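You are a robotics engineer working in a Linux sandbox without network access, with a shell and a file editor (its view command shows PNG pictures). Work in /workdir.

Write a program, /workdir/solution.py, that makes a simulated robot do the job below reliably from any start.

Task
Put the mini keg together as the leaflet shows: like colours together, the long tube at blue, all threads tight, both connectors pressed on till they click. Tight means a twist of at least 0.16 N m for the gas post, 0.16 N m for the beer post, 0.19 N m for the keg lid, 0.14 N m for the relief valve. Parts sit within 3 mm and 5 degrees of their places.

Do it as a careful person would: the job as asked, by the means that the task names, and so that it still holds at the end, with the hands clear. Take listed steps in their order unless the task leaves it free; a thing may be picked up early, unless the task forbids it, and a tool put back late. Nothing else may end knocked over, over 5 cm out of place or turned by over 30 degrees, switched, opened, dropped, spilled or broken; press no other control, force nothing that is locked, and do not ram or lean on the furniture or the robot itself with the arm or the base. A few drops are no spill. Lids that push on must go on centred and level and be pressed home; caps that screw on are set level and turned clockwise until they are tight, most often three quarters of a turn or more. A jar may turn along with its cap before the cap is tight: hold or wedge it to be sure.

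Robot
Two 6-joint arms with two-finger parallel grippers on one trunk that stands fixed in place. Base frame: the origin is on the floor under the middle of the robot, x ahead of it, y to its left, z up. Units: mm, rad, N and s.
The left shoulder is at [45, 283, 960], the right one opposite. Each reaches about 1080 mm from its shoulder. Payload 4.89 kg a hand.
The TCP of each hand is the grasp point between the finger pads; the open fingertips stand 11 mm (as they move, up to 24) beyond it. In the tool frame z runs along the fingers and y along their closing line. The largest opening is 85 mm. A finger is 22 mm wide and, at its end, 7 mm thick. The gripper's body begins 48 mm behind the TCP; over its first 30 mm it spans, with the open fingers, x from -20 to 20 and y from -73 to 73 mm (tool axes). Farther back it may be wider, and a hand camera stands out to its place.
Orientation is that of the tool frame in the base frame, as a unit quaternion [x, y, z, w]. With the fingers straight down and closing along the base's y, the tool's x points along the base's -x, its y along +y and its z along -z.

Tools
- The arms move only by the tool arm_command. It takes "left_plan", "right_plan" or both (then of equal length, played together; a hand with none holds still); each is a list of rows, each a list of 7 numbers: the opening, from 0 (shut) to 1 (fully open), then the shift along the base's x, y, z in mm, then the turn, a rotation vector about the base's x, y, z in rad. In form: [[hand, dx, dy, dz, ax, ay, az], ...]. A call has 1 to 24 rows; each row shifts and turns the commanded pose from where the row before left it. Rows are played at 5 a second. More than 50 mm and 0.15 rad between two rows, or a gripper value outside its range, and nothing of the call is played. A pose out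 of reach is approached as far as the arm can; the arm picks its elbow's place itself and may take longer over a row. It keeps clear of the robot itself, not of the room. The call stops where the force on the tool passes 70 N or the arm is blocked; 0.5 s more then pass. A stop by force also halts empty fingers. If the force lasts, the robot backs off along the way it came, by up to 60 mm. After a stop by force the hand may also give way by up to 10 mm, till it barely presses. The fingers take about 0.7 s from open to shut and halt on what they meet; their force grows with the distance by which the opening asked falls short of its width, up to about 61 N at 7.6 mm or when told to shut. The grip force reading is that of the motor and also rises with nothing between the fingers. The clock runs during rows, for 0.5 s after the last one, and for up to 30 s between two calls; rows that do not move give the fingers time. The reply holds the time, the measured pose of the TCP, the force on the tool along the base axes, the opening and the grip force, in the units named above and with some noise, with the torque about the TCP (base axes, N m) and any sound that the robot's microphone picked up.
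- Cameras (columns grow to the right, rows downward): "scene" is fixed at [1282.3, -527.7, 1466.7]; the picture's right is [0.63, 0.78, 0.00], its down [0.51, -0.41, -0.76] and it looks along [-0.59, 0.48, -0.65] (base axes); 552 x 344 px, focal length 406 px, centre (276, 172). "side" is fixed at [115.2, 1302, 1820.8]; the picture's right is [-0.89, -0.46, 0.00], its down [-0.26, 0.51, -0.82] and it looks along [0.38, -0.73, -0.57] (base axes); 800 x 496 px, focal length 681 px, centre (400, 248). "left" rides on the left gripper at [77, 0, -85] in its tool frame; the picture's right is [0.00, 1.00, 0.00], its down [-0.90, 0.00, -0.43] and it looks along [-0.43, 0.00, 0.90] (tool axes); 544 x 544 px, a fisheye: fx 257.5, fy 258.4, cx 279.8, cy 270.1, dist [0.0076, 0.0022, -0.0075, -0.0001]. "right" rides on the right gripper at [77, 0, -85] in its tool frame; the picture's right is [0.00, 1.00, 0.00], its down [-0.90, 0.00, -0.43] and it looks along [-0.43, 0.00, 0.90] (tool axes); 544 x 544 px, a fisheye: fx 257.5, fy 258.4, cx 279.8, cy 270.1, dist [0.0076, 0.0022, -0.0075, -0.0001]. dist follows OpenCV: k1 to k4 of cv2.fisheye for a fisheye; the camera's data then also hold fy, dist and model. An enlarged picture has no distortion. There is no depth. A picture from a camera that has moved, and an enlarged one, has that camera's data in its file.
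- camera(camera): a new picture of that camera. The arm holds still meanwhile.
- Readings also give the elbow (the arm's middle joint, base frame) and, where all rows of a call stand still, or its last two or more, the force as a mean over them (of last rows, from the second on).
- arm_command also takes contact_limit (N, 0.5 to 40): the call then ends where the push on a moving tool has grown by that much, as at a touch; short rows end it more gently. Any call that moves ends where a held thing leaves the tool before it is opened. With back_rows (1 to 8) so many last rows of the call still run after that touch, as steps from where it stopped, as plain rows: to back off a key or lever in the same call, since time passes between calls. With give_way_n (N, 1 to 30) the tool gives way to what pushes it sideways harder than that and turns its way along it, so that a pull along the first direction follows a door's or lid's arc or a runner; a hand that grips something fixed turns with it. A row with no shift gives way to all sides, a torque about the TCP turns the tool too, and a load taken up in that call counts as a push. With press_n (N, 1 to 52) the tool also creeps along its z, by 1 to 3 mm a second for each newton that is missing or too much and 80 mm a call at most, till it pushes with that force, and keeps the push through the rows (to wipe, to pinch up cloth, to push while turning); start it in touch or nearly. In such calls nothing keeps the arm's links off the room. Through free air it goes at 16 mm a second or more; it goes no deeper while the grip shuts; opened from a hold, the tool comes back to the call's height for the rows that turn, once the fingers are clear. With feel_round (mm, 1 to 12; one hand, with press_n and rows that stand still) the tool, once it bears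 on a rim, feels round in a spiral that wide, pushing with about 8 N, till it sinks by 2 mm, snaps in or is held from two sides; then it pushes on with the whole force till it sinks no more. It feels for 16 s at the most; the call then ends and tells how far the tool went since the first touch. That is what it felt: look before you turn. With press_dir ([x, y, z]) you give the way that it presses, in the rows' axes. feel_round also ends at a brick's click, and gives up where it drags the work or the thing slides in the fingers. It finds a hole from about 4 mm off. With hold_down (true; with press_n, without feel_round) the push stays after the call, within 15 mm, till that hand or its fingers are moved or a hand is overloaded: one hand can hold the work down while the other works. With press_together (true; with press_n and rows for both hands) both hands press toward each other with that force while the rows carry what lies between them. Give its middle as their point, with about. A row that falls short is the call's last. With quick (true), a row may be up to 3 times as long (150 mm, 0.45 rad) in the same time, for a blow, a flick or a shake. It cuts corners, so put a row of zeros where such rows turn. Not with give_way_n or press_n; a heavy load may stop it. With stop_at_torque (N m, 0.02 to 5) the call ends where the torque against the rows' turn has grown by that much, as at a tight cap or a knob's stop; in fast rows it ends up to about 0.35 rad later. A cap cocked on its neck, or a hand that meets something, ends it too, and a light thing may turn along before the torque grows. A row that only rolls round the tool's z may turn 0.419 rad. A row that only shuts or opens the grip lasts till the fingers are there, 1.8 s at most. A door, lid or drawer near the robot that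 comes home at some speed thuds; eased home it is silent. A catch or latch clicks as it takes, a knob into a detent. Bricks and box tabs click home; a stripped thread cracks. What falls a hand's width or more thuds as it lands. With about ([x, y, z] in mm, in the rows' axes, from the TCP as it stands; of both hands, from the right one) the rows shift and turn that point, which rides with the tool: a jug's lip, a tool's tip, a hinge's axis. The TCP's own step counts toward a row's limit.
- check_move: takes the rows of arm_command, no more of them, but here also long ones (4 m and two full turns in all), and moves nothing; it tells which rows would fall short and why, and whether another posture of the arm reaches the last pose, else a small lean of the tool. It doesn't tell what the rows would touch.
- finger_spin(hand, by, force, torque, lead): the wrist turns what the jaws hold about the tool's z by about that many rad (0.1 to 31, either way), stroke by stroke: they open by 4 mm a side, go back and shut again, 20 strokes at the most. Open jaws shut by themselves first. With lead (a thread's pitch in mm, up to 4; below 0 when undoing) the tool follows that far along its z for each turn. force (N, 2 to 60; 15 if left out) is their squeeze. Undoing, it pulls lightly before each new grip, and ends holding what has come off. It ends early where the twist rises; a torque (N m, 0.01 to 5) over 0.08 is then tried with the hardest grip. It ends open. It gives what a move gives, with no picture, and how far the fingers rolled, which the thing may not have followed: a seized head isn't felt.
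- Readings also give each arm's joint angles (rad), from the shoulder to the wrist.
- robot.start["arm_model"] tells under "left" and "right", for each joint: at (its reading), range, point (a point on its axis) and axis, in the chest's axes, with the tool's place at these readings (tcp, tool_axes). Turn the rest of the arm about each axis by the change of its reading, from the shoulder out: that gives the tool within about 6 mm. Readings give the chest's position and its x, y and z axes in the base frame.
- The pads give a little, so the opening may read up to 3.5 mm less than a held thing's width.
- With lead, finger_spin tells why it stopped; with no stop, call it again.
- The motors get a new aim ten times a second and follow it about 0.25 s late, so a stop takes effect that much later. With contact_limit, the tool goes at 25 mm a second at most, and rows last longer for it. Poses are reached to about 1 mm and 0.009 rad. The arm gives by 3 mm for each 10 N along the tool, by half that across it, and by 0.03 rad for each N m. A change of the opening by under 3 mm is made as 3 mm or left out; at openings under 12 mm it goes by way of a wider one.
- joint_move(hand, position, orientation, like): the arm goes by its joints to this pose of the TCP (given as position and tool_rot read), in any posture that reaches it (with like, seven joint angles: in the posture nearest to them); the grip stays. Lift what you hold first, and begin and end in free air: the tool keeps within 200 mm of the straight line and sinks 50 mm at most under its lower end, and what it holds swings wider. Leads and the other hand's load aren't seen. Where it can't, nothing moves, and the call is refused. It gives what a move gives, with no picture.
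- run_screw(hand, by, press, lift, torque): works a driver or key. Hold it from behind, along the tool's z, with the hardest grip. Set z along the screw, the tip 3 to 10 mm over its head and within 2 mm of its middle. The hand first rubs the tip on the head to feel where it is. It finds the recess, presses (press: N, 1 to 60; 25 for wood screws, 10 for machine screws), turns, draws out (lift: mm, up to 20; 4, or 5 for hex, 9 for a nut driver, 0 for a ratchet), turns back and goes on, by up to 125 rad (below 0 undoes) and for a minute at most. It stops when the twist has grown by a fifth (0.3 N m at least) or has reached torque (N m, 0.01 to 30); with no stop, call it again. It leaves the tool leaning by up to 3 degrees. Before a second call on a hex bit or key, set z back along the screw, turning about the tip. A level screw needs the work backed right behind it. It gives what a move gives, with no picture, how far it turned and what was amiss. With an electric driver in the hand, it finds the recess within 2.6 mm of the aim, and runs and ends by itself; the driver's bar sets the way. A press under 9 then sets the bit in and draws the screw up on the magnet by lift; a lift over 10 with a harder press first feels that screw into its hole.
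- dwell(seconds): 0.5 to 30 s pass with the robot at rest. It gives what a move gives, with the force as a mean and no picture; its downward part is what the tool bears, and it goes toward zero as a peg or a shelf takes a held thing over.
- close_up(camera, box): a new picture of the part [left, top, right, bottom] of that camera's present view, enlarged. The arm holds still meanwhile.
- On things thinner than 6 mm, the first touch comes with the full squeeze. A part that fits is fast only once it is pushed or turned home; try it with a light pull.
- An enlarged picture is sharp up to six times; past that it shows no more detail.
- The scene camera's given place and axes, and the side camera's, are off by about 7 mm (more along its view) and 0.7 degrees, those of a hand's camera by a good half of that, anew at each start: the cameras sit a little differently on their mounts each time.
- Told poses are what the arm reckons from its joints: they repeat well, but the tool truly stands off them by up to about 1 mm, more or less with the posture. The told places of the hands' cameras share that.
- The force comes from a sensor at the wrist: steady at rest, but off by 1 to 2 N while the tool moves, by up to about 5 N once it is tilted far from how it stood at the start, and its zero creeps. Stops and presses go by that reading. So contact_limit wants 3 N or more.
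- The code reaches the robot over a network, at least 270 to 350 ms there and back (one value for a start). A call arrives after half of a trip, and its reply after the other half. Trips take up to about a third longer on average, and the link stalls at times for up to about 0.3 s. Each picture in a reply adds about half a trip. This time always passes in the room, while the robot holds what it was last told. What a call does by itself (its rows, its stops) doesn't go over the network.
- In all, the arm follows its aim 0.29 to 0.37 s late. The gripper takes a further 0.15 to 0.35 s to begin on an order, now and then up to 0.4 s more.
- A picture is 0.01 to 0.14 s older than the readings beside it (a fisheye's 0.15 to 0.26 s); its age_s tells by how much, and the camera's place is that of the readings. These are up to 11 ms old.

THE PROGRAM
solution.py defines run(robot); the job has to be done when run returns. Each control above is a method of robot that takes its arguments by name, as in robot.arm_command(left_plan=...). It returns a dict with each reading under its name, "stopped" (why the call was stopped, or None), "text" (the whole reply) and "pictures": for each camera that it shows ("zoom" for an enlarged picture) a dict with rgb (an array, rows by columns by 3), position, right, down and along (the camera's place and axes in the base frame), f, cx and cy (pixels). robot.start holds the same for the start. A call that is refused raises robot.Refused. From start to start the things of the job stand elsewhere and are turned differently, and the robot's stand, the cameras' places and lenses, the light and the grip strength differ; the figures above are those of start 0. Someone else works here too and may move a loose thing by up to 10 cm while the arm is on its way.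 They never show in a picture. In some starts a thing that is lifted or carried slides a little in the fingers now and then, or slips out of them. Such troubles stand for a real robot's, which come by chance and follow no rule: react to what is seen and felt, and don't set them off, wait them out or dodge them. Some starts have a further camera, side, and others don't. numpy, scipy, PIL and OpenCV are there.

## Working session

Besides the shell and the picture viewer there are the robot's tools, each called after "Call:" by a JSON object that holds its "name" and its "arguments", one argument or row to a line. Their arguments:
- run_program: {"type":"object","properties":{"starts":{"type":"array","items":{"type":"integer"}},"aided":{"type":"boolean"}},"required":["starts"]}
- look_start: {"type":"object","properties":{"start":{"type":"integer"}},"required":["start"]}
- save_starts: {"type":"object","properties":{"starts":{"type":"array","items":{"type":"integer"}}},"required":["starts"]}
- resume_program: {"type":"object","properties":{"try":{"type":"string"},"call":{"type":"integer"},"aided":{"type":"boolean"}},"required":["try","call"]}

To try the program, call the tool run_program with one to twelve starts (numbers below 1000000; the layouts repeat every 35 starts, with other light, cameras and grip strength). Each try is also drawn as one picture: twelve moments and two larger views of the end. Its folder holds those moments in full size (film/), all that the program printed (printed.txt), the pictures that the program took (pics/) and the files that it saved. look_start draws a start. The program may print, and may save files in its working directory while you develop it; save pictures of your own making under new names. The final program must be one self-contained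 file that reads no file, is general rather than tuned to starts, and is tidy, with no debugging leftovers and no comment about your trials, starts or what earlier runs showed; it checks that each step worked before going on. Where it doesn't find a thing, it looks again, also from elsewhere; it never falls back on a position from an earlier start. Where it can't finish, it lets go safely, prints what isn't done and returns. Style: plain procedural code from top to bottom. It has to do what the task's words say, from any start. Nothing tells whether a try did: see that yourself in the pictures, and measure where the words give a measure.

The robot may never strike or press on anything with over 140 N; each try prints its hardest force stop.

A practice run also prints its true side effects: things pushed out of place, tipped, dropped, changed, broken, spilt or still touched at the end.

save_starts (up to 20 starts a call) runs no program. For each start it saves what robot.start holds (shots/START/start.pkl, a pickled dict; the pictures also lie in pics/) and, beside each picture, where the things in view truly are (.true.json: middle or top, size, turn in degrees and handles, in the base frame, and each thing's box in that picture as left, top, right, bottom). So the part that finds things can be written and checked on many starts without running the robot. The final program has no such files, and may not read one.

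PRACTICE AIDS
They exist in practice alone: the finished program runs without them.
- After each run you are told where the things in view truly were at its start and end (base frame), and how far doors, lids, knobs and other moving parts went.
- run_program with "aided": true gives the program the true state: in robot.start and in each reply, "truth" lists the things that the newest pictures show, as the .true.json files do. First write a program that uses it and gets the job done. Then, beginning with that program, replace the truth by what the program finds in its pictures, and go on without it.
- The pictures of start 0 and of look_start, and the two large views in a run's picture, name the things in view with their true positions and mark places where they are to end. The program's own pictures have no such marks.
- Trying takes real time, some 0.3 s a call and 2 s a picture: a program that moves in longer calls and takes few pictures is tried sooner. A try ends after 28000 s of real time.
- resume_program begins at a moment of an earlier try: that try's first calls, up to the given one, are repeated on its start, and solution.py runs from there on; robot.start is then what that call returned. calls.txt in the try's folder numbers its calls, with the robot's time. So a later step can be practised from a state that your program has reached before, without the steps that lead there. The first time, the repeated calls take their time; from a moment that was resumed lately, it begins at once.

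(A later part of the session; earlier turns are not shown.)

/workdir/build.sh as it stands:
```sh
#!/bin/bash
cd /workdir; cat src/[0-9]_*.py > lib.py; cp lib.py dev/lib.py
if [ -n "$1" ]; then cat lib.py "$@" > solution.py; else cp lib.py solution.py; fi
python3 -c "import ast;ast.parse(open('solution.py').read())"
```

```bash
cd /workdir; cat src/4_find.py
```

```text
# ---------------------------------------------------------------- finding the boards and the leaflet

LEAFLET_SIZE = np.array([195.0, 420.0, 265.0])
PLAN_STEP = 6


def floor_plan(xs, ys, height):
    return grid(xs, ys, [height]).reshape(len(xs), len(ys), 3)


def table_map(views):
    """A plan of the table's top, and how far any picture shows each spot as wood, and as pale."""
    plan = floor_plan(np.arange(0, 1400, PLAN_STEP), np.arange(-1200, 1200, PLAN_STEP), TABLE + BOARD_SIZE[2])
    wood, pale = np.zeros((2,) + plan.shape[:2], np.float32)
    for view in views:
        colours = sample(cv2.GaussianBlur(view["rgb"], (0, 0), 0.8), project(view, plan))
        warm, yellow = np.moveaxis(hues(colours) - np.float32(view["cast"]), -1, 0)
        wood = np.maximum(wood, ramp(warm, 0.1, 0.17) * ramp(yellow, 0.18, 0.28) * (colours[..., 0] > 70))
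        pale = np.maximum(pale, ramp(warm, 0.09, 0.04) * ramp(yellow - warm, 0.02, 0.1) * (colours[..., 1] > 110))
    return plan, wood, pale


def find_oblongs(plan, within, around, size):
    """Poses of oblongs that have one look within them and another round them, best first."""
    cells = floor_plan(*[np.arange(-48, 49) * PLAN_STEP] * 2, 0)
    turns = circle(72)[:36]
    scores = []
    for turn in turns:
        depth = depth_in(about(2, turn), size, cells)
        inner, outer = depth > 0, (depth < -5) & (depth > -40)
        scores.append(cv2.filter2D(np.float32(within), -1, inner / inner.sum())
                      * cv2.filter2D(np.float32(around), -1, outer / outer.sum()))
    scores = np.array(scores)
    while scores.max() > 0.35:
        turn, row, column = np.unravel_index(scores.argmax(), scores.shape)
        yield frame(plan[row, column], turns[turn] * UP)
        scores[:, length(plan - plan[row, column]) < 300] = 0


def guess_boards(views):
    """Rough poses of the two boards, or of fewer."""
    plan, wood, pale = table_map(views)
    boards = list(itertools.islice(find_oblongs(plan, pale * (1 - wood), wood, BOARD_SIZE), 5))
    return [board for board in boards if length(board[:3, 3] - boards[0][:3, 3]) < 900][:2]


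def work_frame():
    """The pose midway between the boards, with x pointing away from the robot."""
    first, second = (board[:3, 3] for board in cell["boards"])
    ahead = np.cross(first - second, UP)
    ahead *= np.sign(dot(ahead, first))
    return frame((first + second) / 2, np.arctan2(ahead[1], ahead[0]) * UP)


def facing_away(pose):
    return pose @ about(2, np.pi * (dot(pose[:3, 0], work_frame()[:3, 0]) < 0))


def board_edges(view, eye, count=40):
    corners = np.array([(1, 1, 0), (-1, 1, 0), (-1, -1, 0), (1, -1, 0)]) * BOARD_SIZE / 2
    return straight_edges(np.stack([corners, np.roll(corners, -1, axis=0)], axis=1), eye, count, (MINT, PLAIN))


def colour_cast(views, board):
    """How a camera shifts the hues, by the look of a board."""
    spots = carry(board, grid(np.arange(-100, 101, 5), np.arange(-50, 51, 5), [0]))
    colours = np.concatenate([sample(view["rgb"], project(view, spots)[None])[0] for view in views])
    colours = colours[(colours.min(axis=1) > 60) & (colours.max(axis=1) < 250)]
    return np.median(hues(colours), axis=0) - (-0.08, 0.16) if len(colours) > 20 else np.zeros(2)


def boss(radius, height, pose=np.eye(4)):
    return lathe([(0, radius, MINT), (height, radius, MINT), (height, 0, MINT)], pose)


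def boss_poses(board):
    """Where a board's holders stand: the tube's on the side away from the keg, then the poppet's."""
    outward = np.sign(dot(board[:3, 1], board[:3, 3] - work_frame()[:3, 3]))
    return board @ frame([(90, 40 * outward, 0), (90, -40 * outward, 0)])


def boss_clouds(board):
    for_tube, for_poppet = boss_poses(board)
    return skin([boss(11.5, 18, for_tube), boss(8.5, 8, for_poppet)], 2)[0]


def surroundings_cloud():
    """Points on a bank at either end of the work area, beyond which other furniture may stand."""
    profile = np.array([(570, z) for z in range(0, 120, 12)] + [(y, 120 + max(y - 750, 0)) for y in range(570, 950, 12)])
    return carry(work_frame(), np.array([(x, side * y, z) for x in range(-500, 500, 15) for side in (-1, 1) for y, z in profile]))


def leaflet_cloud(views):
    """Points on the leaflet, which leans back behind the keg; on a broad wall there if it is not made out."""
    plan, wood, pale = table_map(views)
    local = carry(inverse(work_frame()), plan)
    behind = (local[..., 0] > 120) & (length(local) < 650) & (ground(plan, 10) == TABLE)
    before = 2 * np.maximum(wood, ground(plan, 10) > TABLE) * ramp(local[..., 0], 500, 200)
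    stand = next(find_oblongs(plan, (1 - wood) * behind, before, LEAFLET_SIZE), None)
    half = 400 if stand is None else LEAFLET_SIZE[1] / 2 + 10
    stand = work_frame() @ frame((300, 0, 0)) if stand is None else facing_away(stand)
    panel = grid([-LEAFLET_SIZE[0] / 2], np.arange(-half, half + 1, 8), np.arange(-8, LEAFLET_SIZE[2], 8))
    return carry(stand, panel + np.outer(panel[:, 2], (0.5, 0, 0)))


# ---------------------------------------------------------------- finding the parts

def stances(name):
    """The ways in which a thing may rest: rows of its lean, its roll and the paint that gives it away."""
    paint = RED if name.startswith("gas") else BLUE
    return {"keg": [(0, 0, RED), (0, 0, BLUE)],
            "tube": [(0, 0, DARK), (87, 0, METAL), (180, 0, METAL)],
            "poppet": [(tilt, 0, METAL) for tilt in (0, 60, 90, 180)],
            "post": [(tilt, 0, paint) for tilt in (0, 90, 110)],
            "lid": [(tilt, 0, METAL) for tilt in (0, 90, 155) if tilt == 0 or "lost at" in cell["things"][name]],
            "valve": [(tilt, 0, GREEN) for tilt in (0, 90, 180)],
            "connector": [(0, 0, paint), (180, 0, paint)] + [(tilt, roll, paint) for tilt in (85, 105) for roll in (-20, 200)],
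            }[cell["things"][name]["kind"]]


def bare_plate(view):
    """Where a picture shows the keg's plate and nothing that belongs on it."""
    keg = cell["things"]["keg"]
    cloud, plate = keg["cloud"], np.zeros_like(view["free"])
    level = (abs(cloud[:, 2] - PLATE) < 0.1) & (length(cloud[:, :2]) < PLATE_RADIUS - 2)
    blot(plate, view, carry(keg["pose"], cloud[level]), 4, 1)
    rings = length(cloud[:, None] - [GAS_PORT, BEER_PORT]).min(axis=1) < 16
    blot(plate, view, carry(keg["pose"], cloud[rings | (cloud[:, 2] > PLATE + 0.1)]), 2, 0)
    return plate * view["free"]


def search_maps(view, name):
    """Paint maps in which all that is not table, board or plate counts as metal, and known things are blanked."""
    maps = view["maps"] / np.float32(255)
    light = cv2.GaussianBlur(view["rgb"][..., 1].astype(np.float32), (0, 0), 0.8) + 12
    board = np.zeros_like(view["free"])
    plate = np.zeros_like(board) if name == "keg" else bare_plate(view)
    for pose in cell["boards"]:
        blot(board, view, carry(pose, grid(np.linspace(-128, 128, 65), np.linspace(-78, 78, 40), (0, -7))), 3, 1)
    window = int(70 * view["focal"][0] / (view["pose"][2, 3] - TABLE))
    on_board, on_plate = (ramp(light / (ndimage.grey_closing(light * area, window) + 1), 0.9, darkest)
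                          for area, darkest in ((board, 0.7), (plate, 0.5)))
    maps[METAL] = np.select([plate > 0, board > 0], [on_plate, np.maximum((1 - maps[MINT]) * (light < 255), 0.7 * on_board)],
                            maps.sum(axis=0).clip(0, 1))
    rims = np.concatenate([carry(pose, board_edges(view, UP, 200)[0]) for pose in cell["boards"]])
    blot(maps[METAL], view, np.concatenate([rims, rims - BOARD_SIZE[2] * UP]), 1.3, 0.25)
    unknown = view["free"].copy()
    for cloud in known_clouds([name])[1:]:
        blot(unknown, view, cloud, 2 if len(cloud) < 1500 else 6, 0)
    return maps * (unknown | plate)


def paint_scores(view, keen, thing, poses):
    """For each pose, how well a thing's paints fall on the right colours of one picture."""
    points, normals, paints = thing["marks"]
    eyes = unit(point(inverse(poses), view["pose"][:3, 3]))
    facing = np.maximum(eyes @ normals.T, 0)
    pixels = np.clip(project(view, carry(poses, points)) + 0.5, 0, np.array(keen.shape[:0:-1]) - 1).astype(int)
    return (keen[paints, pixels[..., 1], pixels[..., 0]] * facing).sum(axis=-1) / facing.sum(axis=-1)


def slide_into_place(view, keen, thing, pose):
    """Slides and turns a lying tube over the ground till it covers its likeness in a picture."""
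    half = thing["shape"][0]["z"].max() / 2
    steps = grid(np.linspace(-0.4, 0.4, 7) * half, np.linspace(-4, 4, 5), [0], np.linspace(-5, 5, 5) / half)
    for scale in (1, 1, 1, 0.5, 0.25):
        middle = frame(point(pose, half * UP), np.arctan2(pose[1, 2], pose[0, 2]) * UP)
        trials = middle @ frame(scale * steps[:, :3]) @ about(2, scale * steps[:, 3]) @ inverse(middle) @ pose
        pose = trials[paint_scores(view, keen, thing, trials).argmax()]
    return pose


def guesses(view, maps, name, near, radius):
    """The likeliest poses of a thing, by the colours of one picture."""
    thing = cell["things"][name]
    points, normals, paints = thing["marks"]
    eye, scale = view["pose"][:3, 3], pixels_per_mm(view, near)
    size = length(points.std(axis=0))
    keen = np.stack([cv2.GaussianBlur(layer, (0, 0), 0.06 * size * scale)
                     - cv2.blur(layer, (int(4 * size * scale),) * 2) for layer in maps])
    found = []
    for tilt, roll, key in stances(name):
        stance = about(1, tilt * DEG) @ about(2, roll * DEG)
        telling = points[(paints == key) & (normals @ stance[2, :3] > -0.1) & ~hidden(thing["shape"], points, 1e4 * stance[2, :3])]
        anchor, extent = telling.mean(axis=0), length((telling @ stance[:2, :3].T).std(axis=0))
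        turns = circle(1 if tilt % 180 == 0 and len(thing["shape"]) == 1 else 36)
        poses = about(2, turns) @ stance @ frame(-anchor)
        height = -carry(poses[0], thing["cloud"])[:, 2].min()
        blobs = ndimage.uniform_filter(ndimage.uniform_filter(keen[key], extent * scale), extent * scale)
        rows, columns = np.nonzero((blobs == ndimage.maximum_filter(blobs, 1.5 * extent * scale)) & (blobs > 0.05))
        for peak in np.argsort(-blobs[rows, columns])[:10]:
            ray = view["pose"][:3, :3] @ np.append(((columns[peak], rows[peak]) - view["centre"]) / view["focal"], 1)
            high, low = eye + np.outer(TABLE + np.array([PLATE, 5]) + height - eye[2], ray / ray[2])
            level = TABLE + PLATE if name != "keg" and support(high) == TABLE + PLATE else ground(low)
            spot = eye + ray * (level + height - eye[2]) / ray[2]
            if length((spot - near)[:2]) > radius or abs(point(inverse(work_frame()), spot)[1]) > 560:
                continue
            shifts = grid(*[np.linspace(-0.3, 0.3, 5) * extent] * 2, [0])
            trials = frame(spot + shifts)[:, None] @ poses
            scores = paint_scores(view, keen, thing, trials)
            for _ in range(min(len(turns), 2)):
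                shift, turn = np.unravel_index(scores.argmax(), scores.shape)
                found.append((scores[shift, turn], trials[shift, turn]))
                scores[:, abs(wrap(turns - turns[turn])) < 1.2] = -1
    return [slide_into_place(view, keen, thing, pose) if thing["kind"] == "tube" and abs(pose[2, 2]) < 0.9 else pose
            for _, pose in sorted(found, key=lambda guess: -guess[0])[:8]]


def paint_match(views, maps, thing, pose):
    """How well a thing's paints agree with pictures, from 0 to 1."""
    points, normals, paints = thing["marks"]
    values, weights = [], []
    for view, layers in zip(views, maps):
        eye = point(inverse(pose), view["pose"][:3, 3])
        pixels = project(view, carry(pose, points))[None]
        values.append(np.choose(paints, [sample(layer, pixels)[0] for layer in layers]))
        shows = ~hidden(thing["shape"], points, eye) * sample(view["free"], pixels)[0]
        weights.append(np.maximum(dot(normals, unit(eye - points)), 0) * shows)
    return np.sum(np.multiply(values, weights)) / (np.sum(weights) + 2)


def best_roll(views, maps, shape, pose):
    """A connector's pose, turned about its axis till its barb lies on metal beside its body."""
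    rolls = pose @ about(2, circle(24))
    barb = carry(rolls, skin(shape[1:], 3)[0])
    scores = np.zeros(len(rolls))
    for view, layers in zip(views, maps):
        metal = layers[METAL].copy()
        blot(metal, view, carry(pose, skin(shape[:1], 2)[0]), 2, 0.4)
        scores += sample(metal, project(view, barb)).mean(axis=1)
        scores += [2 * find_edges(view, shape_edges(shape[1:], 1.5), roll, 2, 0)[3].sum() / 100 for roll in rolls]
    return rolls[scores.argmax()]


def shape_edges(shape, spacing):
    return lambda view, eye: outline(shape, eye, spacing)


def settle(views, name, pose, reaches):
    """Fits a resting thing to pictures, from a pose near its true one."""
    thing = cell["things"][name]
    middle = thing["cloud"].mean(axis=0)
    stands = abs(pose[2, 2]) > 0.999 and name != "lid"
    spread = (6, 6, 1, 0.003, 0.003, 0.2) if stands else (5, 5, 5, 0.2, 0.2, 0.4)
    spacing = max(1.0, 0.06 * length(thing["cloud"].std(axis=0)[:2]))
    return fit(views, shape_edges(thing["shape"], spacing), pose, middle, np.array(spread), reaches)


def ground_gap(name, pose):
    cloud = carry(pose, cell["things"][name]["cloud"])
    return np.min(cloud[:, 2] - (ground if name == "keg" else support)(cloud, -2.5))


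def weigh(views, maps, name, pose):
    """Fits a guess to the pictures; gives its score and its pose."""
    thing = cell["things"][name]
    pose, match = settle(views, name, pose, (8, 4, 2) if name in ("keg", "lid") else (4, 2))
    if any(length(heart(name, pose) - place) < 6 for place in thing["not at"]):
        match = 0
    return match * paint_match(views, maps, thing, pose) * ramp(abs(ground_gap(name, pose)), 12, 3), pose


def variations(views, maps, name, pose):
    """Other poses to try for a thing that seems to lie at one."""
    thing = cell["things"][name]
    points, _, paints = thing["marks"]
    if thing["kind"] == "connector":
        return [best_roll(views, maps, thing["shape"], pose)]
    if name == "lid":
        centres = point(pose, 10 * UP) + revolve(circle(6), 9, 0)
        floors = np.column_stack([centres[:, :2], support(centres, 20)])
        upturned = frame(floors + 26 * UP)[:, None] @ frame(turn=revolve(circle(6), 160 * DEG, 0))
        return list(frame(floors)) + list(upturned.reshape(-1, 4, 4)) * ("lost at" in thing)
    if thing["kind"] in ("post", "valve"):
        pivot, height, changes = points[paints < DARK].mean(axis=0) * UP, 13, grid([0], [0], [0], circle(10))
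    elif abs(pose[2, 2]) < 0.9:
        pivot, height = thing["shape"][0]["z"].max() / 2 * UP, 5
        changes = (grid(np.arange(-12, 13, 4), (-2, 2), [0], (0, np.pi)) if name == "long tube"
                   else grid((-5, 0, 5), [0], [0], (-0.2, 0.2, np.pi - 0.2, np.pi + 0.2)))
    else:
        return []
    centre = point(pose, pivot)
    level = frame((*centre[:2], support(centre) + height), np.arctan2(pose[1, 2], pose[0, 2]) * UP)
    return level @ frame(changes[:, :3]) @ about(2, changes[:, 3]) @ about(1, np.pi / 2) @ frame(-pivot)


def apart(name, found):
    """Of scored poses, the best one at each place, best first."""
    middle = cell["things"][name]["cloud"].mean(axis=0)
    kept = []
    for score, pose in sorted(found, key=lambda candidate: -candidate[0]):
        if all(length(point(pose, middle) - point(other, middle)) > 20 for _, other in kept):
            kept.append((score, pose))
    return kept


def search(views, name, near, radius):
    """The poses near a point at which pictures may show a thing, with scores, best first."""
    maps = [search_maps(view, name) for view in views]
    poses = [] if cell["things"][name]["pose"] is None else [cell["things"][name]["pose"]]
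    for view, layers in zip(views, maps):
        poses += guesses(view, layers, name, near, radius)
    found = apart(name, [weigh(views, maps, name, pose) for pose in poses])
    for score, pose in found[:3]:
        if score > 0.2 * found[0][0]:
            found += [weigh(views, maps, name, other) for other in variations(views, maps, name, pose)]
    return apart(name, found)


def heart(name, pose):
    """The point of a thing to aim a camera at."""
    top = cell["things"][name]["shape"][0]["z"].max()
    return point(pose, (top if name == "keg" else max(top / 2, top - 30)) * UP)


def at_rest(name, pose):
    """A part's measured pose, set right on what it rests on."""
    axis, middle = pose[:3, 2], heart(name, pose)
    if name.endswith("poppet") and abs(axis[2]) < 0.15:
        pose = frame(middle, np.cross(axis, unit(axis * (1, 1, 0)))) @ frame(-middle) @ pose
    return shifted(pose, -np.clip(ground_gap(name, pose), -3, 3) * UP)


def inspect(name, pose):
    """Looks closely, from two sides, where a thing should be; keeps its pose if it is there."""
    thing = cell["things"][name]
    radius = {"keg": 85, "long tube": 60}.get(name, 50)
    for _ in range(3 if name == "long tube" else 2):
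        target, views = heart(name, pose), []
        for _ in range(2):
            views += look_with_any_hand(target, 200, radius, views)
        thing["pose"] = pose
        found = search(views, name, target, 1.3 * radius) if len(views) == 2 else []
        thing["pose"] = None
        if not found or found[0][0] < 0.07:
            return False
        pose, match = settle(views, name, found[0][1], (1.5, 0.7))
        print("  inspect", name, [round(f[0], 2) for f in found[:3]], round(match, 2), heart(name, pose), round(ground_gap(name, pose), 1))  # DEBUG
        if length(heart(name, pose) - target) < 0.6 * radius:
            if found[0][0] + match > 0.38 * thing["clarity"]:
                thing["pose"] = thing["last seen"] = pose if name == "keg" else at_rest(name, pose)
            break
    return thing["pose"] is not None


def look_with_any_hand(target, distance, radius, others=(), slant=20 * DEG):
    """A list of one view of a point, or of none."""
    near = nearest_hand(target)
    for hand in [cell["holder"]] if cell["held"] else [near, OTHER[near]]:
        view = look(hand, target, distance, radius, others, slant)
        if view:
            return [view]
    return []


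def survey(centre, spacing):
    """Wide views of the table round a point."""
    views = []
    for corner in np.array([(-0.8, -1, 0), (-0.8, 1, 0), (1, 1, 0), (1, -1, 0)]):
        views += look_with_any_hand(centre + spacing * work_frame()[:3, :3] @ corner, 340, 165, slant=12 * DEG)
    return views


def find_in(views, name, near, radius):
    """Checks the likeliest places at which wide views show a thing."""
    found = search(views, name, near, radius) if views else []
    cell["things"][name]["pose"] = None
    return any(inspect(name, pose) for score, pose in found[:4] if score > 0.03)


def find_again(name, pose):
    """Finds a thing where it was last, else near there, else anywhere on the table."""
    return inspect(name, pose) or find_near(name, heart(name, pose))


def find_near(name, near):
    if name == "lid" and find_lid_on_keg(near):
        return True
    views = look_with_any_hand(near, 340, 165, slant=12 * DEG)
    return find_in(views + look_with_any_hand(near, 340, 165, views), name, near, 200) or find_anywhere(name, near)


def find_lid_on_keg(near):
    """Looks on top of the keg for a lid that fell near it. There it leans on the neck, and its colour tells nothing."""
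    thing, keg = cell["things"]["lid"], cell["things"]["keg"]["pose"]
    if length((near - keg[:3, 3])[:2]) > 140:
        return False
    views = look_with_any_hand(heart("keg", keg), 200, 95)
    views += look_with_any_hand(heart("keg", keg), 200, 95, views)
    if len(views) < 2:
        return False
    spots = grid(*[np.arange(-66, 67, 12)] * 2, [PLATE])
    spots = spots[length(spots[:, :2]) < 72]
    leans = np.cross(UP, unit(spots - NECK)) * 0.3 * (length(spots - NECK) < 52)[:, None]
    trials = [keg @ frame(spots + 18 * UP, leans) @ about(0, flip) @ frame(-10 * UP) for flip in (0, np.pi)]
    rough = sorted((settle(views, "lid", trial, (8, 4, 2)) for trial in np.concatenate(trials)), key=lambda found: -found[1])
    poses = [settle(views, "lid", pose, (3, 1.5, 0.7))[0] for pose, _ in rough[:10]]
    scores = edge_scores(views, shape_edges(thing["shape"], 1), poses, 1, 30)
    print("  lid on keg", scores.max().round(2), poses[scores.argmax()][:3, 3])  # DEBUG
    if scores.max() > 0.18:
        thing["pose"] = thing["last seen"] = poses[scores.argmax()]
    return scores.max() > 0.18


def find_anywhere(name, near):
    centres = sorted(carry(work_frame(), grid([0], (-340, 0, 340), [0])), key=lambda centre: length(centre - near))
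    return any(find_in(survey(centre, 115), name, centre, 330) for centre in centres)


def find_boards():
    """Finds the two boards in the first pictures, else in further ones; gives those pictures."""
    views = [make_view(picture, camera_pose(picture)) for picture in cell["robot"].start["pictures"].values()]
    cell["boards"] = guess_boards(views)
    for hand, swing in itertools.product(HANDS, (0, 0.7)):
        if len(cell["boards"]) == 2:
            break
        lookout = frame(shoulder(hand), swing * SIDE[hand] * UP) @ frame((480, 0, 220)) @ DOWNWARD @ about(1, -0.3)
        if travel(hand, lookout, rest=2):
            for camera in (hand, "scene"):
                picture = cell["robot"].camera(camera=camera)["pictures"][camera]
                views.append(make_view(picture, camera_pose(picture)))
            cell["boards"] = guess_boards(views)
    return views


def find_everything():
    """Finds boards, leaflet, keg and parts; tells whether the work can begin."""
    first_views = find_boards()
    if len(cell["boards"]) < 2:
        return False
    cell["fixtures"] = [surroundings_cloud(), leaflet_cloud([]), carry(work_frame(), grid(*[np.arange(-200, 201, 20)] * 2, [150]))]
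    surveys = []
    for number, board in enumerate(cell["boards"]):
        views = survey(board[:3, 3], 95)
        for hand in {view["hand"] for view in views}:
            cell["cast"][hand] = colour_cast([view for view in views if view["hand"] == hand], board)
        for view in views:
            view.update(cast=cell["cast"][view["hand"]], maps=paint_maps(view["rgb"], cell["cast"][view["hand"]]))
        spread = np.array([20, 20, 1e-3, 1e-5, 1e-5, 0.1])
        cell["boards"][number] = facing_away(fit(views, board_edges, board, np.zeros(3), spread, (30, 20, 10, 5, 2.5, 1.5))[0])
        surveys.append(views)
    cell["fixtures"][1:] = [boss_clouds(board) for board in cell["boards"]] + [leaflet_cloud(first_views + sum(surveys, []))]

    middle = point(work_frame(), PLATE * UP)
    if not (find_in(look_with_any_hand(middle, 340, 170), "keg", middle, 300) or find_anywhere("keg", middle)):
        return False
    blue = [sum(search_maps(view, None)[BLUE].mean() for view in views) for views in surveys]
    gas_side, beer_side = np.argsort(blue)
    holder = boss_poses(cell["boards"][beer_side])[0]
    cell["fixtures"].append(carry(holder, skin([boss(11.5, 35)], 2)[0]))
    cell["things"]["long tube"]["last seen"] = holder
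    inspect("long tube", holder)
    for side, names in ((beer_side, ("beer connector", "beer post", "valve", "beer poppet")),
                        (gas_side, ("gas connector", "gas post", "lid", "short tube", "gas poppet"))):
        for name in names:
            find_in(surveys[side], name, cell["boards"][side][:3, 3], 290)
    for name in reversed(PARTS):
        if cell["things"][name]["pose"] is None:
            find_anywhere(name, middle)
    return True
```

```bash
cd /workdir; ./build.sh exp/common.py; cp solution.py dev/sol_037.py; df -h . | tail -1
```

```text
/dev/vda        252G   27G   55G  34% /
```

Call:
{"name": "run_program", "arguments": {
  "starts": [112,113,114,115,116,117,118,119,120,121,122,123]
}}

```text
start 112: the program ran to its end; ended at 1842 s after 729 calls; force stops 0; side effects: none; picture: runs/037_start112/film.png
truly, at the start (base frame, mm): mini keg middle [845.0, 4.0, 817.0], turned 162.0 degrees; short dip tube middle [933.0, 378.0, 770.0], turned 53.0 degrees; poppet middle [908.0, 361.0, 754.0], turned -80.0 degrees; long dip tube middle [943.0, -278.0, 819.0], turned -85.0 degrees; poppet middle [862.0, -184.0, 754.0], turned 108.0 degrees; gas post middle [706.0, 372.0, 756.0], turned 124.0 degrees; gas connector middle [703.0, 281.0, 755.0], turned -177.0 degrees; beer post middle [824.0, -230.0, 763.0], turned -21.0 degrees; beer connector middle [741.0, -305.0, 760.0], turned -21.0 degrees; keg lid middle [861.0, 248.0, 764.0], turned 76.0 degrees; relief valve middle [891.0, -362.0, 753.0], turned 150.0 degrees; beer fitting board middle [850.0, -246.0, 762.0], turned -85.0 degrees
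truly, at the end (base frame, mm): mini keg middle [835.0, 10.0, 817.0], turned 162.0 degrees; short dip tube middle [890.0, 29.0, 875.0], turned 34.0 degrees; poppet middle [889.0, 29.0, 906.0], turned -33.0 degrees; long dip tube middle [803.0, 59.0, 826.0], turned -78.0 degrees; poppet middle [803.0, 58.0, 906.0], turned 177.0 degrees; gas post middle [890.0, 30.0, 904.0], turned 86.0 degrees; gas connector middle [887.0, 20.0, 925.0], turned 160.0 degrees; beer post middle [803.0, 59.0, 904.0], turned 146.0 degrees; beer connector middle [800.0, 49.0, 925.0], turned 161.0 degrees; keg lid middle [826.0, -17.0, 896.0], turned 74.0 degrees; relief valve middle [826.0, -17.0, 914.0], turned -119.0 degrees; kitchen scale tare button middle [415.0, -664.0, 839.0], slid to -0.0 (shut 0.0, open 2.0); kitchen scale middle [470.0, -750.0, 829.0], turned 180.0 degrees
truly, parts that move: kitchen scale tare button slides from 0 (shut) to 2 (open) mm: -0 at the start, -0 to -0 on the way, -0 at the end; pizza box left lid wing turns from 90 (shut) to 0 (open) degrees: 0 at the start, 0 to 0 on the way, 0 at the end; pizza box left back ear turns from 90 (shut) to 0 (open) degrees: 0 at the start, 0 to 0 on the way, 0 at the end; pizza box left side turns from 90 (shut) to 0 (open) degrees: 0 at the start, 0 to 0 on the way, 0 at the end

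start 113: the program ran to its end; ended at 1616 s after 605 calls; force stops 0; side effects: none; picture: runs/037_start113/film.png
truly, at the start (base frame, mm): mini keg middle [803.0, 40.0, 817.0], turned 59.0 degrees; short dip tube middle [893.0, 247.0, 770.0], turned -130.0 degrees; poppet middle [734.0, 325.0, 754.0], turned 77.0 degrees; long dip tube middle [909.0, -375.0, 819.0], turned -96.0 degrees; poppet middle [789.0, -244.0, 754.0], turned 84.0 degrees; gas post middle [917.0, 297.0, 762.0], turned -133.0 degrees; gas connector middle [676.0, 370.0, 756.0], turned -162.0 degrees; beer post middle [954.0, -252.0, 756.0], turned 50.0 degrees; beer connector middle [729.0, -252.0, 759.0], turned 56.0 degrees; keg lid middle [830.0, 266.0, 764.0], turned -26.0 degrees; relief valve middle [732.0, -345.0, 762.0], turned -83.0 degrees
truly, at the end (base frame, mm): mini keg middle [789.0, 55.0, 817.0], turned 51.0 degrees; short dip tube middle [789.0, -3.0, 875.0], turned -98.0 degrees; poppet middle [789.0, -3.0, 906.0], turned -7.0 degrees; long dip tube middle [847.0, 69.0, 826.0], turned -72.0 degrees; poppet middle [847.0, 69.0, 906.0], turned 37.0 degrees; gas post middle [789.0, -3.0, 904.0], turned 92.0 degrees; gas connector middle [781.0, 3.0, 925.0], turned 51.0 degrees; beer post middle [846.0, 68.0, 903.0], turned 113.0 degrees; beer connector middle [839.0, 75.0, 925.0], turned 51.0 degrees; keg lid middle [768.0, 73.0, 896.0], turned -32.0 degrees; relief valve middle [768.0, 73.0, 914.0], turned -156.0 degrees; kitchen scale tare button middle [415.0, -714.0, 839.0], slid to -0.0 (shut 0.0, open 2.0)
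truly, parts that move: kitchen scale tare button slides from 0 (shut) to 2 (open) mm: -0 at the start, -0 to -0 on the way, -0 at the end

start 114: the program ran to its end; ended at 1716 s after 664 calls; force stops 0; side effects: wj keg lid on the floor; picture: runs/037_start114/film.png
truly, at the start (base frame, mm): mini keg middle [798.0, -15.0, 817.0], turned 107.0 degrees; short dip tube middle [875.0, 369.0, 770.0], turned -170.0 degrees; poppet middle [775.0, 372.0, 754.0], turned -40.0 degrees; long dip tube middle [866.0, -340.0, 819.0], turned -86.0 degrees; poppet middle [896.0, -327.0, 754.0], turned -54.0 degrees; gas post middle [924.0, 309.0, 763.0], turned 166.0 degrees; gas connector middle [683.0, 355.0, 760.0], turned 112.0 degrees; beer post middle [651.0, -379.0, 763.0], turned 82.0 degrees; beer connector middle [733.0, -223.0, 756.0], turned 56.0 degrees; keg lid middle [671.0, 219.0, 761.0], turned -116.0 degrees; relief valve middle [923.0, -239.0, 753.0], turned 40.0 degrees; beer fitting board middle [773.0, -307.0, 762.0], turned -86.0 degrees; gas fitting board middle [793.0, 298.0, 753.0], turned -90.0 degrees
truly, at the end (base frame, mm): mini keg middle [789.0, -24.0, 817.0], turned 106.0 degrees; short dip tube middle [836.0, -58.0, 875.0], turned 121.0 degrees; poppet middle [836.0, -58.0, 906.0], turned -27.0 degrees; long dip tube middle [811.0, 30.0, 826.0], turned 12.0 degrees; poppet middle [811.0, 31.0, 906.0], turned -57.0 degrees; gas post middle [836.0, -58.0, 904.0], turned -172.0 degrees; gas connector middle [683.0, 355.0, 760.0], turned 112.0 degrees; beer post middle [810.0, 30.0, 904.0], turned -176.0 degrees; beer connector middle [733.0, -223.0, 756.0], turned 56.0 degrees; keg lid middle [278.0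, 0.0, 15.0], turned -99.0 degrees; relief valve middle [923.0, -239.0, 753.0], turned 40.0 degrees; kitchen scale tare button middle [365.0, -714.0, 839.0], slid to -0.0 (shut 0.0, open 2.0)
truly, parts that move: kitchen scale tare button slides from 0 (shut) to 2 (open) mm: -0 at the start, -0 to -0 on the way, -0 at the end

start 115: the program ran to its end; ended at 1755 s after 716 calls; force stops 0; side effects: none; picture: runs/037_start115/film.png
truly, at the start (base frame, mm): mini keg middle [799.0, 1.0, 817.0], turned 109.0 degrees; short dip tube middle [875.0, 371.0, 770.0], turned -161.0 degrees; poppet middle [734.0, 239.0, 755.0], turned -173.0 degrees; long dip tube middle [857.0, -311.0, 819.0], turned -94.0 degrees; poppet middle [806.0, -267.0, 754.0], turned -69.0 degrees; gas post middle [944.0, 364.0, 753.0], turned 2.0 degrees; gas connector middle [773.0, 409.0, 760.0], turned 123.0 degrees; beer post middle [737.0, -276.0, 763.0], turned -144.0 degrees; beer connector middle [654.0, -228.0, 759.0], turned 120.0 degrees; keg lid middle [659.0, 288.0, 761.0], turned -124.0 degrees; relief valve middle [764.0, -193.0, 762.0], turned 178.0 degrees; gas fitting board middle [778.0, 363.0, 753.0], turned -88.0 degrees; beer fitting board middle [770.0, -265.0, 762.0], turned -94.0 degrees
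truly, at the end (base frame, mm): mini keg middle [778.0, -7.0, 817.0], turned 108.0 degrees; short dip tube middle [827.0, -39.0, 875.0], turned 136.0 degrees; poppet middle [827.0, -39.0, 906.0], turned -55.0 degrees; long dip tube middle [798.0, 48.0, 826.0], turned 160.0 degrees; poppet middle [799.0, 48.0, 906.0], turned 73.0 degrees; gas post middle [827.0, -40.0, 904.0], turned 92.0 degrees; gas connector middle [818.0, -43.0, 925.0], turned 108.0 degrees; beer post middle [798.0, 48.0, 904.0], turned 143.0 degrees; beer connector middle [789.0, 45.0, 925.0], turned 108.0 degrees; keg lid middle [752.0, -16.0, 896.0], turned -142.0 degrees; relief valve middle [752.0, -16.0, 914.0], turned -158.0 degrees; kitchen scale tare button middle [365.0, -664.0, 839.0], slid to -0.0 (shut 0.0, open 2.0); kitchen scale middle [420.0, -750.0, 829.0], turned 180.0 degrees; sponge middle [660.0, -690.0, 836.0], turned 0.0 degrees
truly, parts that move: kitchen scale tare button slides from 0 (shut) to 2 (open) mm: -0 at the start, -0 to -0 on the way, -0 at the end

start 116: the program ran to its end; ended at 1717 s after 668 calls; force stops 0; side effects: none; picture: runs/037_start116/film.png
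truly, at the start (base frame, mm): mini keg middle [852.0, -36.0, 817.0], turned 149.0 degrees; short dip tube middle [935.0, 319.0, 770.0], turned -73.0 degrees; poppet middle [938.0, 270.0, 754.0], turned 31.0 degrees; long dip tube middle [920.0, -360.0, 819.0], turned -90.0 degrees; poppet middle [753.0, -224.0, 745.0], turned 1.0 degrees; gas post middle [828.0, 295.0, 762.0], turned -160.0 degrees; gas connector middle [722.0, 368.0, 756.0], turned -159.0 degrees; beer post middle [868.0, -201.0, 753.0], turned -126.0 degrees; beer connector middle [735.0, -297.0, 760.0], turned -111.0 degrees; keg lid middle [918.0, 193.0, 762.0], turned -42.0 degrees; relief valve middle [736.0, -410.0, 753.0], turned 168.0 degrees; beer fitting board middle [830.0, -320.0, 762.0], turned -90.0 degrees
truly, at the end (base frame, mm): mini keg middle [838.0, -39.0, 817.0], turned 148.0 degrees; short dip tube middle [896.0, -32.0, 875.0], turned 167.0 degrees; poppet middle [896.0, -32.0, 906.0], turned 125.0 degrees; long dip tube middle [817.0, 16.0, 826.0], turned 20.0 degrees; poppet middle [817.0, 15.0, 906.0], turned -24.0 degrees; gas post middle [896.0, -32.0, 904.0], turned 43.0 degrees; gas connector middle [890.0, -40.0, 925.0], turned 148.0 degrees; beer post middle [817.0, 16.0, 904.0], turned 13.0 degrees; beer connector middle [812.0, 8.0, 925.0], turned 148.0 degrees; keg lid middle [823.0, -62.0, 896.0], turned -84.0 degrees; relief valve middle [823.0, -62.0, 914.0], turned -84.0 degrees; kitchen scale tare button middle [415.0, -714.0, 839.0], slid to -0.0 (shut 0.0, open 2.0)
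truly, parts that move: kitchen scale tare button slides from 0 (shut) to 2 (open) mm: -0 at the start, -0 to -0 on the way, -0 at the end

start 117: the program ran to its end; ended at 1571 s after 591 calls; force stops 0; side effects: none; picture: runs/037_start117/film.png
truly, at the start (base frame, mm): mini keg middle [843.0, 53.0, 817.0], turned -96.0 degrees; short dip tube middle [915.0, 342.0, 770.0], turned -172.0 degrees; poppet middle [882.0, 397.0, 745.0], turned -79.0 degrees; long dip tube middle [883.0, -331.0, 819.0], turned -93.0 degrees; poppet middle [854.0, -351.0, 754.0], turned -98.0 degrees; gas post middle [742.0, 408.0, 753.0], turned 99.0 degrees; gas connector middle [635.0, 325.0, 755.0], turned 159.0 degrees; beer post middle [755.0, -194.0, 756.0], turned 37.0 degrees; beer connector middle [745.0, -312.0, 760.0], turned -159.0 degrees; keg lid middle [864.0, 259.0, 764.0], turned 149.0 degrees; relief valve middle [839.0, -247.0, 762.0], turned 85.0 degrees; gas fitting board middle [785.0, 295.0, 753.0], turned -96.0 degrees; beer fitting board middle [795.0, -286.0, 762.0], turned -93.0 degrees
truly, at the end (base frame, mm): mini keg middle [818.0, 58.0, 817.0], turned -104.0 degrees; short dip tube middle [794.0, 111.0, 875.0], turned 43.0 degrees; poppet middle [794.0, 111.0, 906.0], turned -17.0 degrees; long dip tube middle [772.0, 22.0, 826.0], turned 6.0 degrees; poppet middle [772.0, 22.0, 906.0], turned 153.0 degrees; gas post middle [794.0, 111.0, 904.0], turned 174.0 degrees; gas connector middle [804.0, 109.0, 925.0], turned -106.0 degrees; beer post middle [772.0, 22.0, 904.0], turned -100.0 degrees; beer connector middle [781.0, 20.0, 925.0], turned -104.0 degrees; keg lid middle [845.0, 51.0, 896.0], turned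 -44.0 degrees; relief valve middle [845.0, 51.0, 914.0], turned -17.0 degrees; kitchen scale tare button middle [365.0, -664.0, 839.0], slid to -0.0 (shut 0.0, open 2.0); kitchen scale middle [420.0, -750.0, 829.0], turned 180.0 degrees; sponge middle [660.0, -690.0, 836.0], turned 0.0 degrees
truly, parts that move: kitchen scale tare button slides from 0 (shut) to 2 (open) mm: -0 at the start, -0 to -0 on the way, -0 at the end

start 118: the program ran to its end; ended at 1811 s after 745 calls; force stops 0; side effects: wj beer connector on the floor; picture: runs/037_start118/film.png
truly, at the start (base frame, mm): mini keg middle [733.0, 65.0, 817.0], turned -167.0 degrees; short dip tube middle [924.0, 295.0, 761.0], turned -138.0 degrees; poppet middle [877.0, 340.0, 754.0], turned 57.0 degrees; long dip tube middle [875.0, -319.0, 819.0], turned -95.0 degrees; poppet middle [821.0, -258.0, 754.0], turned 150.0 degrees; gas post middle [759.0, 422.0, 753.0], turned 45.0 degrees; gas connector middle [647.0, 384.0, 758.0], turned 81.0 degrees; beer post middle [846.0, -168.0, 753.0], turned 114.0 degrees; beer connector middle [682.0, -360.0, 756.0], turned -91.0 degrees; keg lid middle [798.0, 286.0, 764.0], turned 124.0 degrees; relief valve middle [682.0, -257.0, 762.0], turned 110.0 degrees; gas fitting board middle [763.0, 317.0, 753.0], turned -80.0 degrees; beer fitting board middle [789.0, -272.0, 762.0], turned -95.0 degrees
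truly, at the end (base frame, mm): mini keg middle [734.0, 65.0, 817.0], turned -168.0 degrees; short dip tube middle [771.0, 110.0, 875.0], turned -148.0 degrees; poppet middle [771.0, 110.0, 906.0], turned -40.0 degrees; long dip tube middle [681.0, 91.0, 826.0], turned -3.0 degrees; poppet middle [681.0, 91.0, 906.0], turned 148.0 degrees; gas post middle [771.0, 110.0, 904.0], turned 164.0 degrees; gas connector middle [773.0, 101.0, 925.0], turned -168.0 degrees; beer post middle [681.0, 91.0, 903.0], turned 175.0 degrees; beer connector middle [112.0, -671.0, 18.0], turned 140.0 degrees; keg lid middle [740.0, 38.0, 896.0], turned 95.0 degrees; relief valve middle [740.0, 38.0, 914.0], turned 144.0 degrees; kitchen scale tare button middle [365.0, -664.0, 839.0], slid to -0.0 (shut 0.0, open 2.0); kitchen scale middle [420.0, -750.0, 829.0], turned 180.0 degrees; sponge middle [660.0, -690.0, 836.0], turned 0.0 degrees
truly, parts that move: kitchen scale tare button slides from 0 (shut) to 2 (open) mm: -0 at the start, -0 to -0 on the way, -0 at the end

start 119: the program ran to its end; ended at 1670 s after 628 calls; force stops 0; side effects: none; picture: runs/037_start119/film.png
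truly, at the start (base frame, mm): mini keg middle [791.0, 10.0, 817.0], turned -41.0 degrees; short dip tube middle [883.0, 348.0, 770.0], turned 82.0 degrees; poppet middle [798.0, 262.0, 755.0], turned -39.0 degrees; long dip tube middle [859.0, -317.0, 819.0], turned -91.0 degrees; poppet middle [797.0, -228.0, 754.0], turned 73.0 degrees; gas post middle [755.0, 392.0, 763.0], turned -179.0 degrees; gas connector middle [673.0, 399.0, 758.0], turned 160.0 degrees; beer post middle [666.0, -332.0, 762.0], turned -29.0 degrees; beer connector middle [632.0, -270.0, 757.0], turned -105.0 degrees; keg lid middle [707.0, 280.0, 762.0], turned 142.0 degrees; relief valve middle [645.0, -210.0, 762.0], turned -118.0 degrees; gas fitting board middle [823.0, 353.0, 753.0], turned -87.0 degrees; beer fitting board middle [770.0, -275.0, 762.0], turned -91.0 degrees
truly, at the end (base frame, mm): mini keg middle [792.0, 16.0, 817.0], turned -41.0 degrees; short dip tube middle [734.0, 19.0, 875.0], turned -91.0 degrees; poppet middle [735.0, 19.0, 906.0], turned -59.0 degrees; long dip tube middle [804.0, -41.0, 826.0], turned -71.0 degrees; poppet middle [804.0, -41.0, 906.0], turned 74.0 degrees; gas post middle [734.0, 18.0, 904.0], turned 41.0 degrees; gas connector middle [740.0, 26.0, 925.0], turned -42.0 degrees; beer post middle [804.0, -41.0, 904.0], turned -56.0 degrees; beer connector middle [810.0, -34.0, 925.0], turned -41.0 degrees; keg lid middle [810.0, 37.0, 896.0], turned 128.0 degrees; relief valve middle [810.0, 37.0, 914.0], turned 101.0 degrees; kitchen scale tare button middle [365.0, -664.0, 839.0], slid to -0.0 (shut 0.0, open 2.0); kitchen scale middle [420.0, -750.0, 829.0], turned 180.0 degrees; sponge middle [660.0, -690.0, 836.0], turned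 0.0 degrees
truly, parts that move: kitchen scale tare button slides from 0 (shut) to 2 (open) mm: -0 at the start, -0 to -0 on the way, -0 at the end

start 120: the program ran to its end; ended at 1652 s after 676 calls; force stops 0; side effects: none; picture: runs/037_start120/film.png
truly, at the start (base frame, mm): mini keg middle [813.0, 70.0, 817.0], turned 14.0 degrees; short dip tube middle [924.0, 412.0, 770.0], turned -47.0 degrees; poppet middle [826.0, 338.0, 754.0], turned 134.0 degrees; long dip tube middle [940.0, -337.0, 819.0], turned -98.0 degrees; poppet middle [942.0, -290.0, 754.0], turned 36.0 degrees; gas post middle [752.0, 304.0, 762.0], turned 39.0 degrees; gas connector middle [828.0, 463.0, 755.0], turned 27.0 degrees; beer post middle [725.0, -173.0, 753.0], turned 112.0 degrees; beer connector middle [793.0, -382.0, 752.0], turned -88.0 degrees; keg lid middle [907.0, 317.0, 764.0], turned 20.0 degrees; relief valve middle [761.0, -285.0, 762.0], turned 165.0 degrees
truly, at the end (base frame, mm): mini keg middle [785.0, 86.0, 817.0], turned 14.0 degrees; short dip tube middle [749.0, 40.0, 875.0], turned 152.0 degrees; poppet middle [748.0, 40.0, 906.0], turned -12.0 degrees; long dip tube middle [838.0, 63.0, 826.0], turned -81.0 degrees; poppet middle [839.0, 63.0, 906.0], turned 178.0 degrees; gas post middle [749.0, 40.0, 903.0], turned 88.0 degrees; gas connector middle [746.0, 50.0, 925.0], turned 13.0 degrees; beer post middle [838.0, 62.0, 904.0], turned -49.0 degrees; beer connector middle [836.0, 72.0, 925.0], turned 14.0 degrees; keg lid middle [778.0, 114.0, 896.0], turned 11.0 degrees; relief valve middle [778.0, 114.0, 914.0], turned 70.0 degrees; kitchen scale tare button middle [415.0, -664.0, 839.0], slid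 to -0.0 (shut 0.0, open 2.0); kitchen scale middle [470.0, -750.0, 829.0], turned 180.0 degrees
truly, parts that move: kitchen scale tare button slides from 0 (shut) to 2 (open) mm: -0 at the start, -0 to -0 on the way, -0 at the end; pizza box left side turns from 90 (shut) to 0 (open) degrees: 0 at the start, 0 to 0 on the way, 0 at the end

start 121: the program ran to its end; ended at 1624 s after 619 calls; force stops 0; side effects: none; picture: runs/037_start121/film.png
truly, at the start (base frame, mm): mini keg middle [753.0, -61.0, 817.0], turned 116.0 degrees; short dip tube middle [910.0, 245.0, 770.0], turned 24.0 degrees; poppet middle [819.0, 324.0, 755.0], turned 139.0 degrees; long dip tube middle [871.0, -418.0, 819.0], turned -90.0 degrees; poppet middle [709.0, -289.0, 755.0], turned 53.0 degrees; gas post middle [661.0, 181.0, 756.0], turned -134.0 degrees; gas connector middle [774.0, 292.0, 758.0], turned 74.0 degrees; beer post middle [634.0, -324.0, 756.0], turned 179.0 degrees; beer connector middle [718.0, -392.0, 760.0], turned -131.0 degrees; keg lid middle [789.0, 140.0, 764.0], turned -177.0 degrees; relief valve middle [959.0, -449.0, 753.0], turned -136.0 degrees; beer fitting board middle [781.0, -378.0, 762.0], turned -90.0 degrees
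truly, at the end (base frame, mm): mini keg middle [753.0, -61.0, 817.0], turned 116.0 degrees; short dip tube middle [805.0, -87.0, 875.0], turned 167.0 degrees; poppet middle [806.0, -86.0, 906.0], turned -115.0 degrees; long dip tube middle [766.0, -4.0, 826.0], turned -104.0 degrees; poppet middle [766.0, -4.0, 906.0], turned 78.0 degrees; gas post middle [806.0, -87.0, 904.0], turned -7.0 degrees; gas connector middle [797.0, -91.0, 925.0], turned 116.0 degrees; beer post middle [766.0, -4.0, 903.0], turned 140.0 degrees; beer connector middle [757.0, -8.0, 925.0], turned 115.0 degrees; keg lid middle [728.0, -73.0, 896.0], turned 165.0 degrees; relief valve middle [728.0, -73.0, 914.0], turned -164.0 degrees; kitchen scale tare button middle [365.0, -764.0, 839.0], slid to -0.0 (shut 0.0, open 2.0)
truly, parts that move: kitchen scale tare button slides from 0 (shut) to 2 (open) mm: -0 at the start, -0 to -0 on the way, -0 at the end

start 122: the program ran to its end; ended at 678 s after 308 calls; force stops 0; side effects: wj gas post on the floor; picture: runs/037_start122/film.png
truly, at the start (base frame, mm): mini keg middle [802.0, 23.0, 817.0], turned -47.0 degrees; short dip tube middle [917.0, 422.0, 761.0], turned 145.0 degrees; poppet middle [852.0, 327.0, 754.0], turned -57.0 degrees; long dip tube middle [895.0, -255.0, 819.0], turned -68.0 degrees; poppet middle [679.0, -294.0, 754.0], turned 118.0 degrees; gas post middle [637.0, 397.0, 756.0], turned -166.0 degrees; gas connector middle [726.0, 334.0, 760.0], turned -21.0 degrees; beer post middle [800.0, -269.0, 762.0], turned -81.0 degrees; beer connector middle [744.0, -161.0, 754.0], turned 89.0 degrees; keg lid middle [763.0, 258.0, 764.0], turned -5.0 degrees; relief valve middle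 [907.0, -339.0, 753.0], turned -139.0 degrees; gas fitting board middle [780.0, 330.0, 753.0], turned -90.0 degrees; beer fitting board middle [796.0, -252.0, 762.0], turned -68.0 degrees
truly, at the end (base frame, mm): mini keg middle [802.0, 23.0, 817.0], turned -47.0 degrees; short dip tube middle [744.0, 32.0, 875.0], turned -41.0 degrees; poppet middle [744.0, 31.0, 906.0], turned -26.0 degrees; long dip tube middle [807.0, -36.0, 826.0], turned 28.0 degrees; poppet middle [808.0, -35.0, 906.0], turned 48.0 degrees; gas post middle [629.0, -268.0, 13.0], turned -106.0 degrees; gas connector middle [726.0, 334.0, 760.0], turned -21.0 degrees; beer post middle [800.0, -269.0, 762.0], turned -81.0 degrees; beer connector middle [744.0, -161.0, 754.0], turned 89.0 degrees; keg lid middle [763.0, 258.0, 764.0], turned -5.0 degrees; relief valve middle [907.0, -339.0, 753.0], turned -139.0 degrees; kitchen scale tare button middle [365.0, -664.0, 839.0], slid to -0.0 (shut 0.0, open 2.0); kitchen scale middle [420.0, -750.0, 829.0], turned 180.0 degrees; sponge middle [660.0, -690.0, 836.0], turned 0.0 degrees
truly, parts that move: kitchen scale tare button slides from 0 (shut) to 2 (open) mm: -0 at the start, -0 to -0 on the way, -0 at the end

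start 123: the program ran to its end; ended at 1592 s after 610 calls; force stops 0; side effects: none; picture: runs/037_start123/film.png
truly, at the start (base frame, mm): mini keg middle [751.0, -21.0, 817.0], turned 73.0 degrees; short dip tube middle [879.0, 388.0, 770.0], turned 161.0 degrees; poppet middle [827.0, 286.0, 755.0], turned 12.0 degrees; long dip tube middle [875.0, -323.0, 819.0], turned -98.0 degrees; poppet middle [936.0, -307.0, 745.0], turned 171.0 degrees; gas post middle [795.0, 335.0, 763.0], turned -76.0 degrees; gas connector middle [755.0, 396.0, 760.0], turned 127.0 degrees; beer post middle [813.0, -170.0, 753.0], turned 49.0 degrees; beer connector middle [666.0, -312.0, 759.0], turned 170.0 degrees; keg lid middle [669.0, 308.0, 761.0], turned 28.0 degrees; relief valve middle [692.0, -193.0, 762.0], turned -12.0 degrees; beer fitting board middle [792.0, -271.0, 762.0], turned -98.0 degrees; gas fitting board middle [804.0, 371.0, 753.0], turned -80.0 degrees
truly, at the end (base frame, mm): mini keg middle [751.0, -20.0, 817.0], turned 73.0 degrees; short dip tube middle [772.0, -75.0, 875.0], turned 108.0 degrees; poppet middle [772.0, -75.0, 906.0], turned 96.0 degrees; long dip tube middle [800.0, 13.0, 826.0], turned -69.0 degrees; poppet middle [800.0, 14.0, 906.0], turned -122.0 degrees; gas post middle [772.0, -75.0, 904.0], turned 77.0 degrees; gas connector middle [763.0, -72.0, 925.0], turned 72.0 degrees; beer post middle [800.0, 13.0, 904.0], turned 93.0 degrees; beer connector middle [790.0, 16.0, 925.0], turned 73.0 degrees; keg lid middle [725.0, -12.0, 896.0], turned 4.0 degrees; relief valve middle [725.0, -12.0, 914.0], turned 0.0 degrees; kitchen scale tare button middle [365.0, -664.0, 839.0], slid to -0.0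 (shut 0.0, open 2.0); kitchen scale middle [420.0, -750.0, 829.0], turned 180.0 degrees; sponge middle [660.0, -690.0, 836.0], turned 0.0 degrees
truly, parts that move: kitchen scale tare button slides from 0 (shut) to 2 (open) mm: -0 at the start, -0 to -0 on the way, -0 at the end; pizza box lid turns from 90 (shut) to 0 (open) degrees: 0 at the start, 0 to 0 on the way, 0 at the end; pizza box back wall turns from 90 (shut) to 0 (open) degrees: -0 at the start, -0 to -0 on the way, -0 at the end; pizza box left back ear turns from 90 (shut) to 0 (open) degrees: 0 at the start, 0 to 0 on the way, 0 at the end; pizza box left lid wing turns from 90 (shut) to 0 (open) degrees: 0 at the start, 0 to 0 on the way, 0 at the end
```

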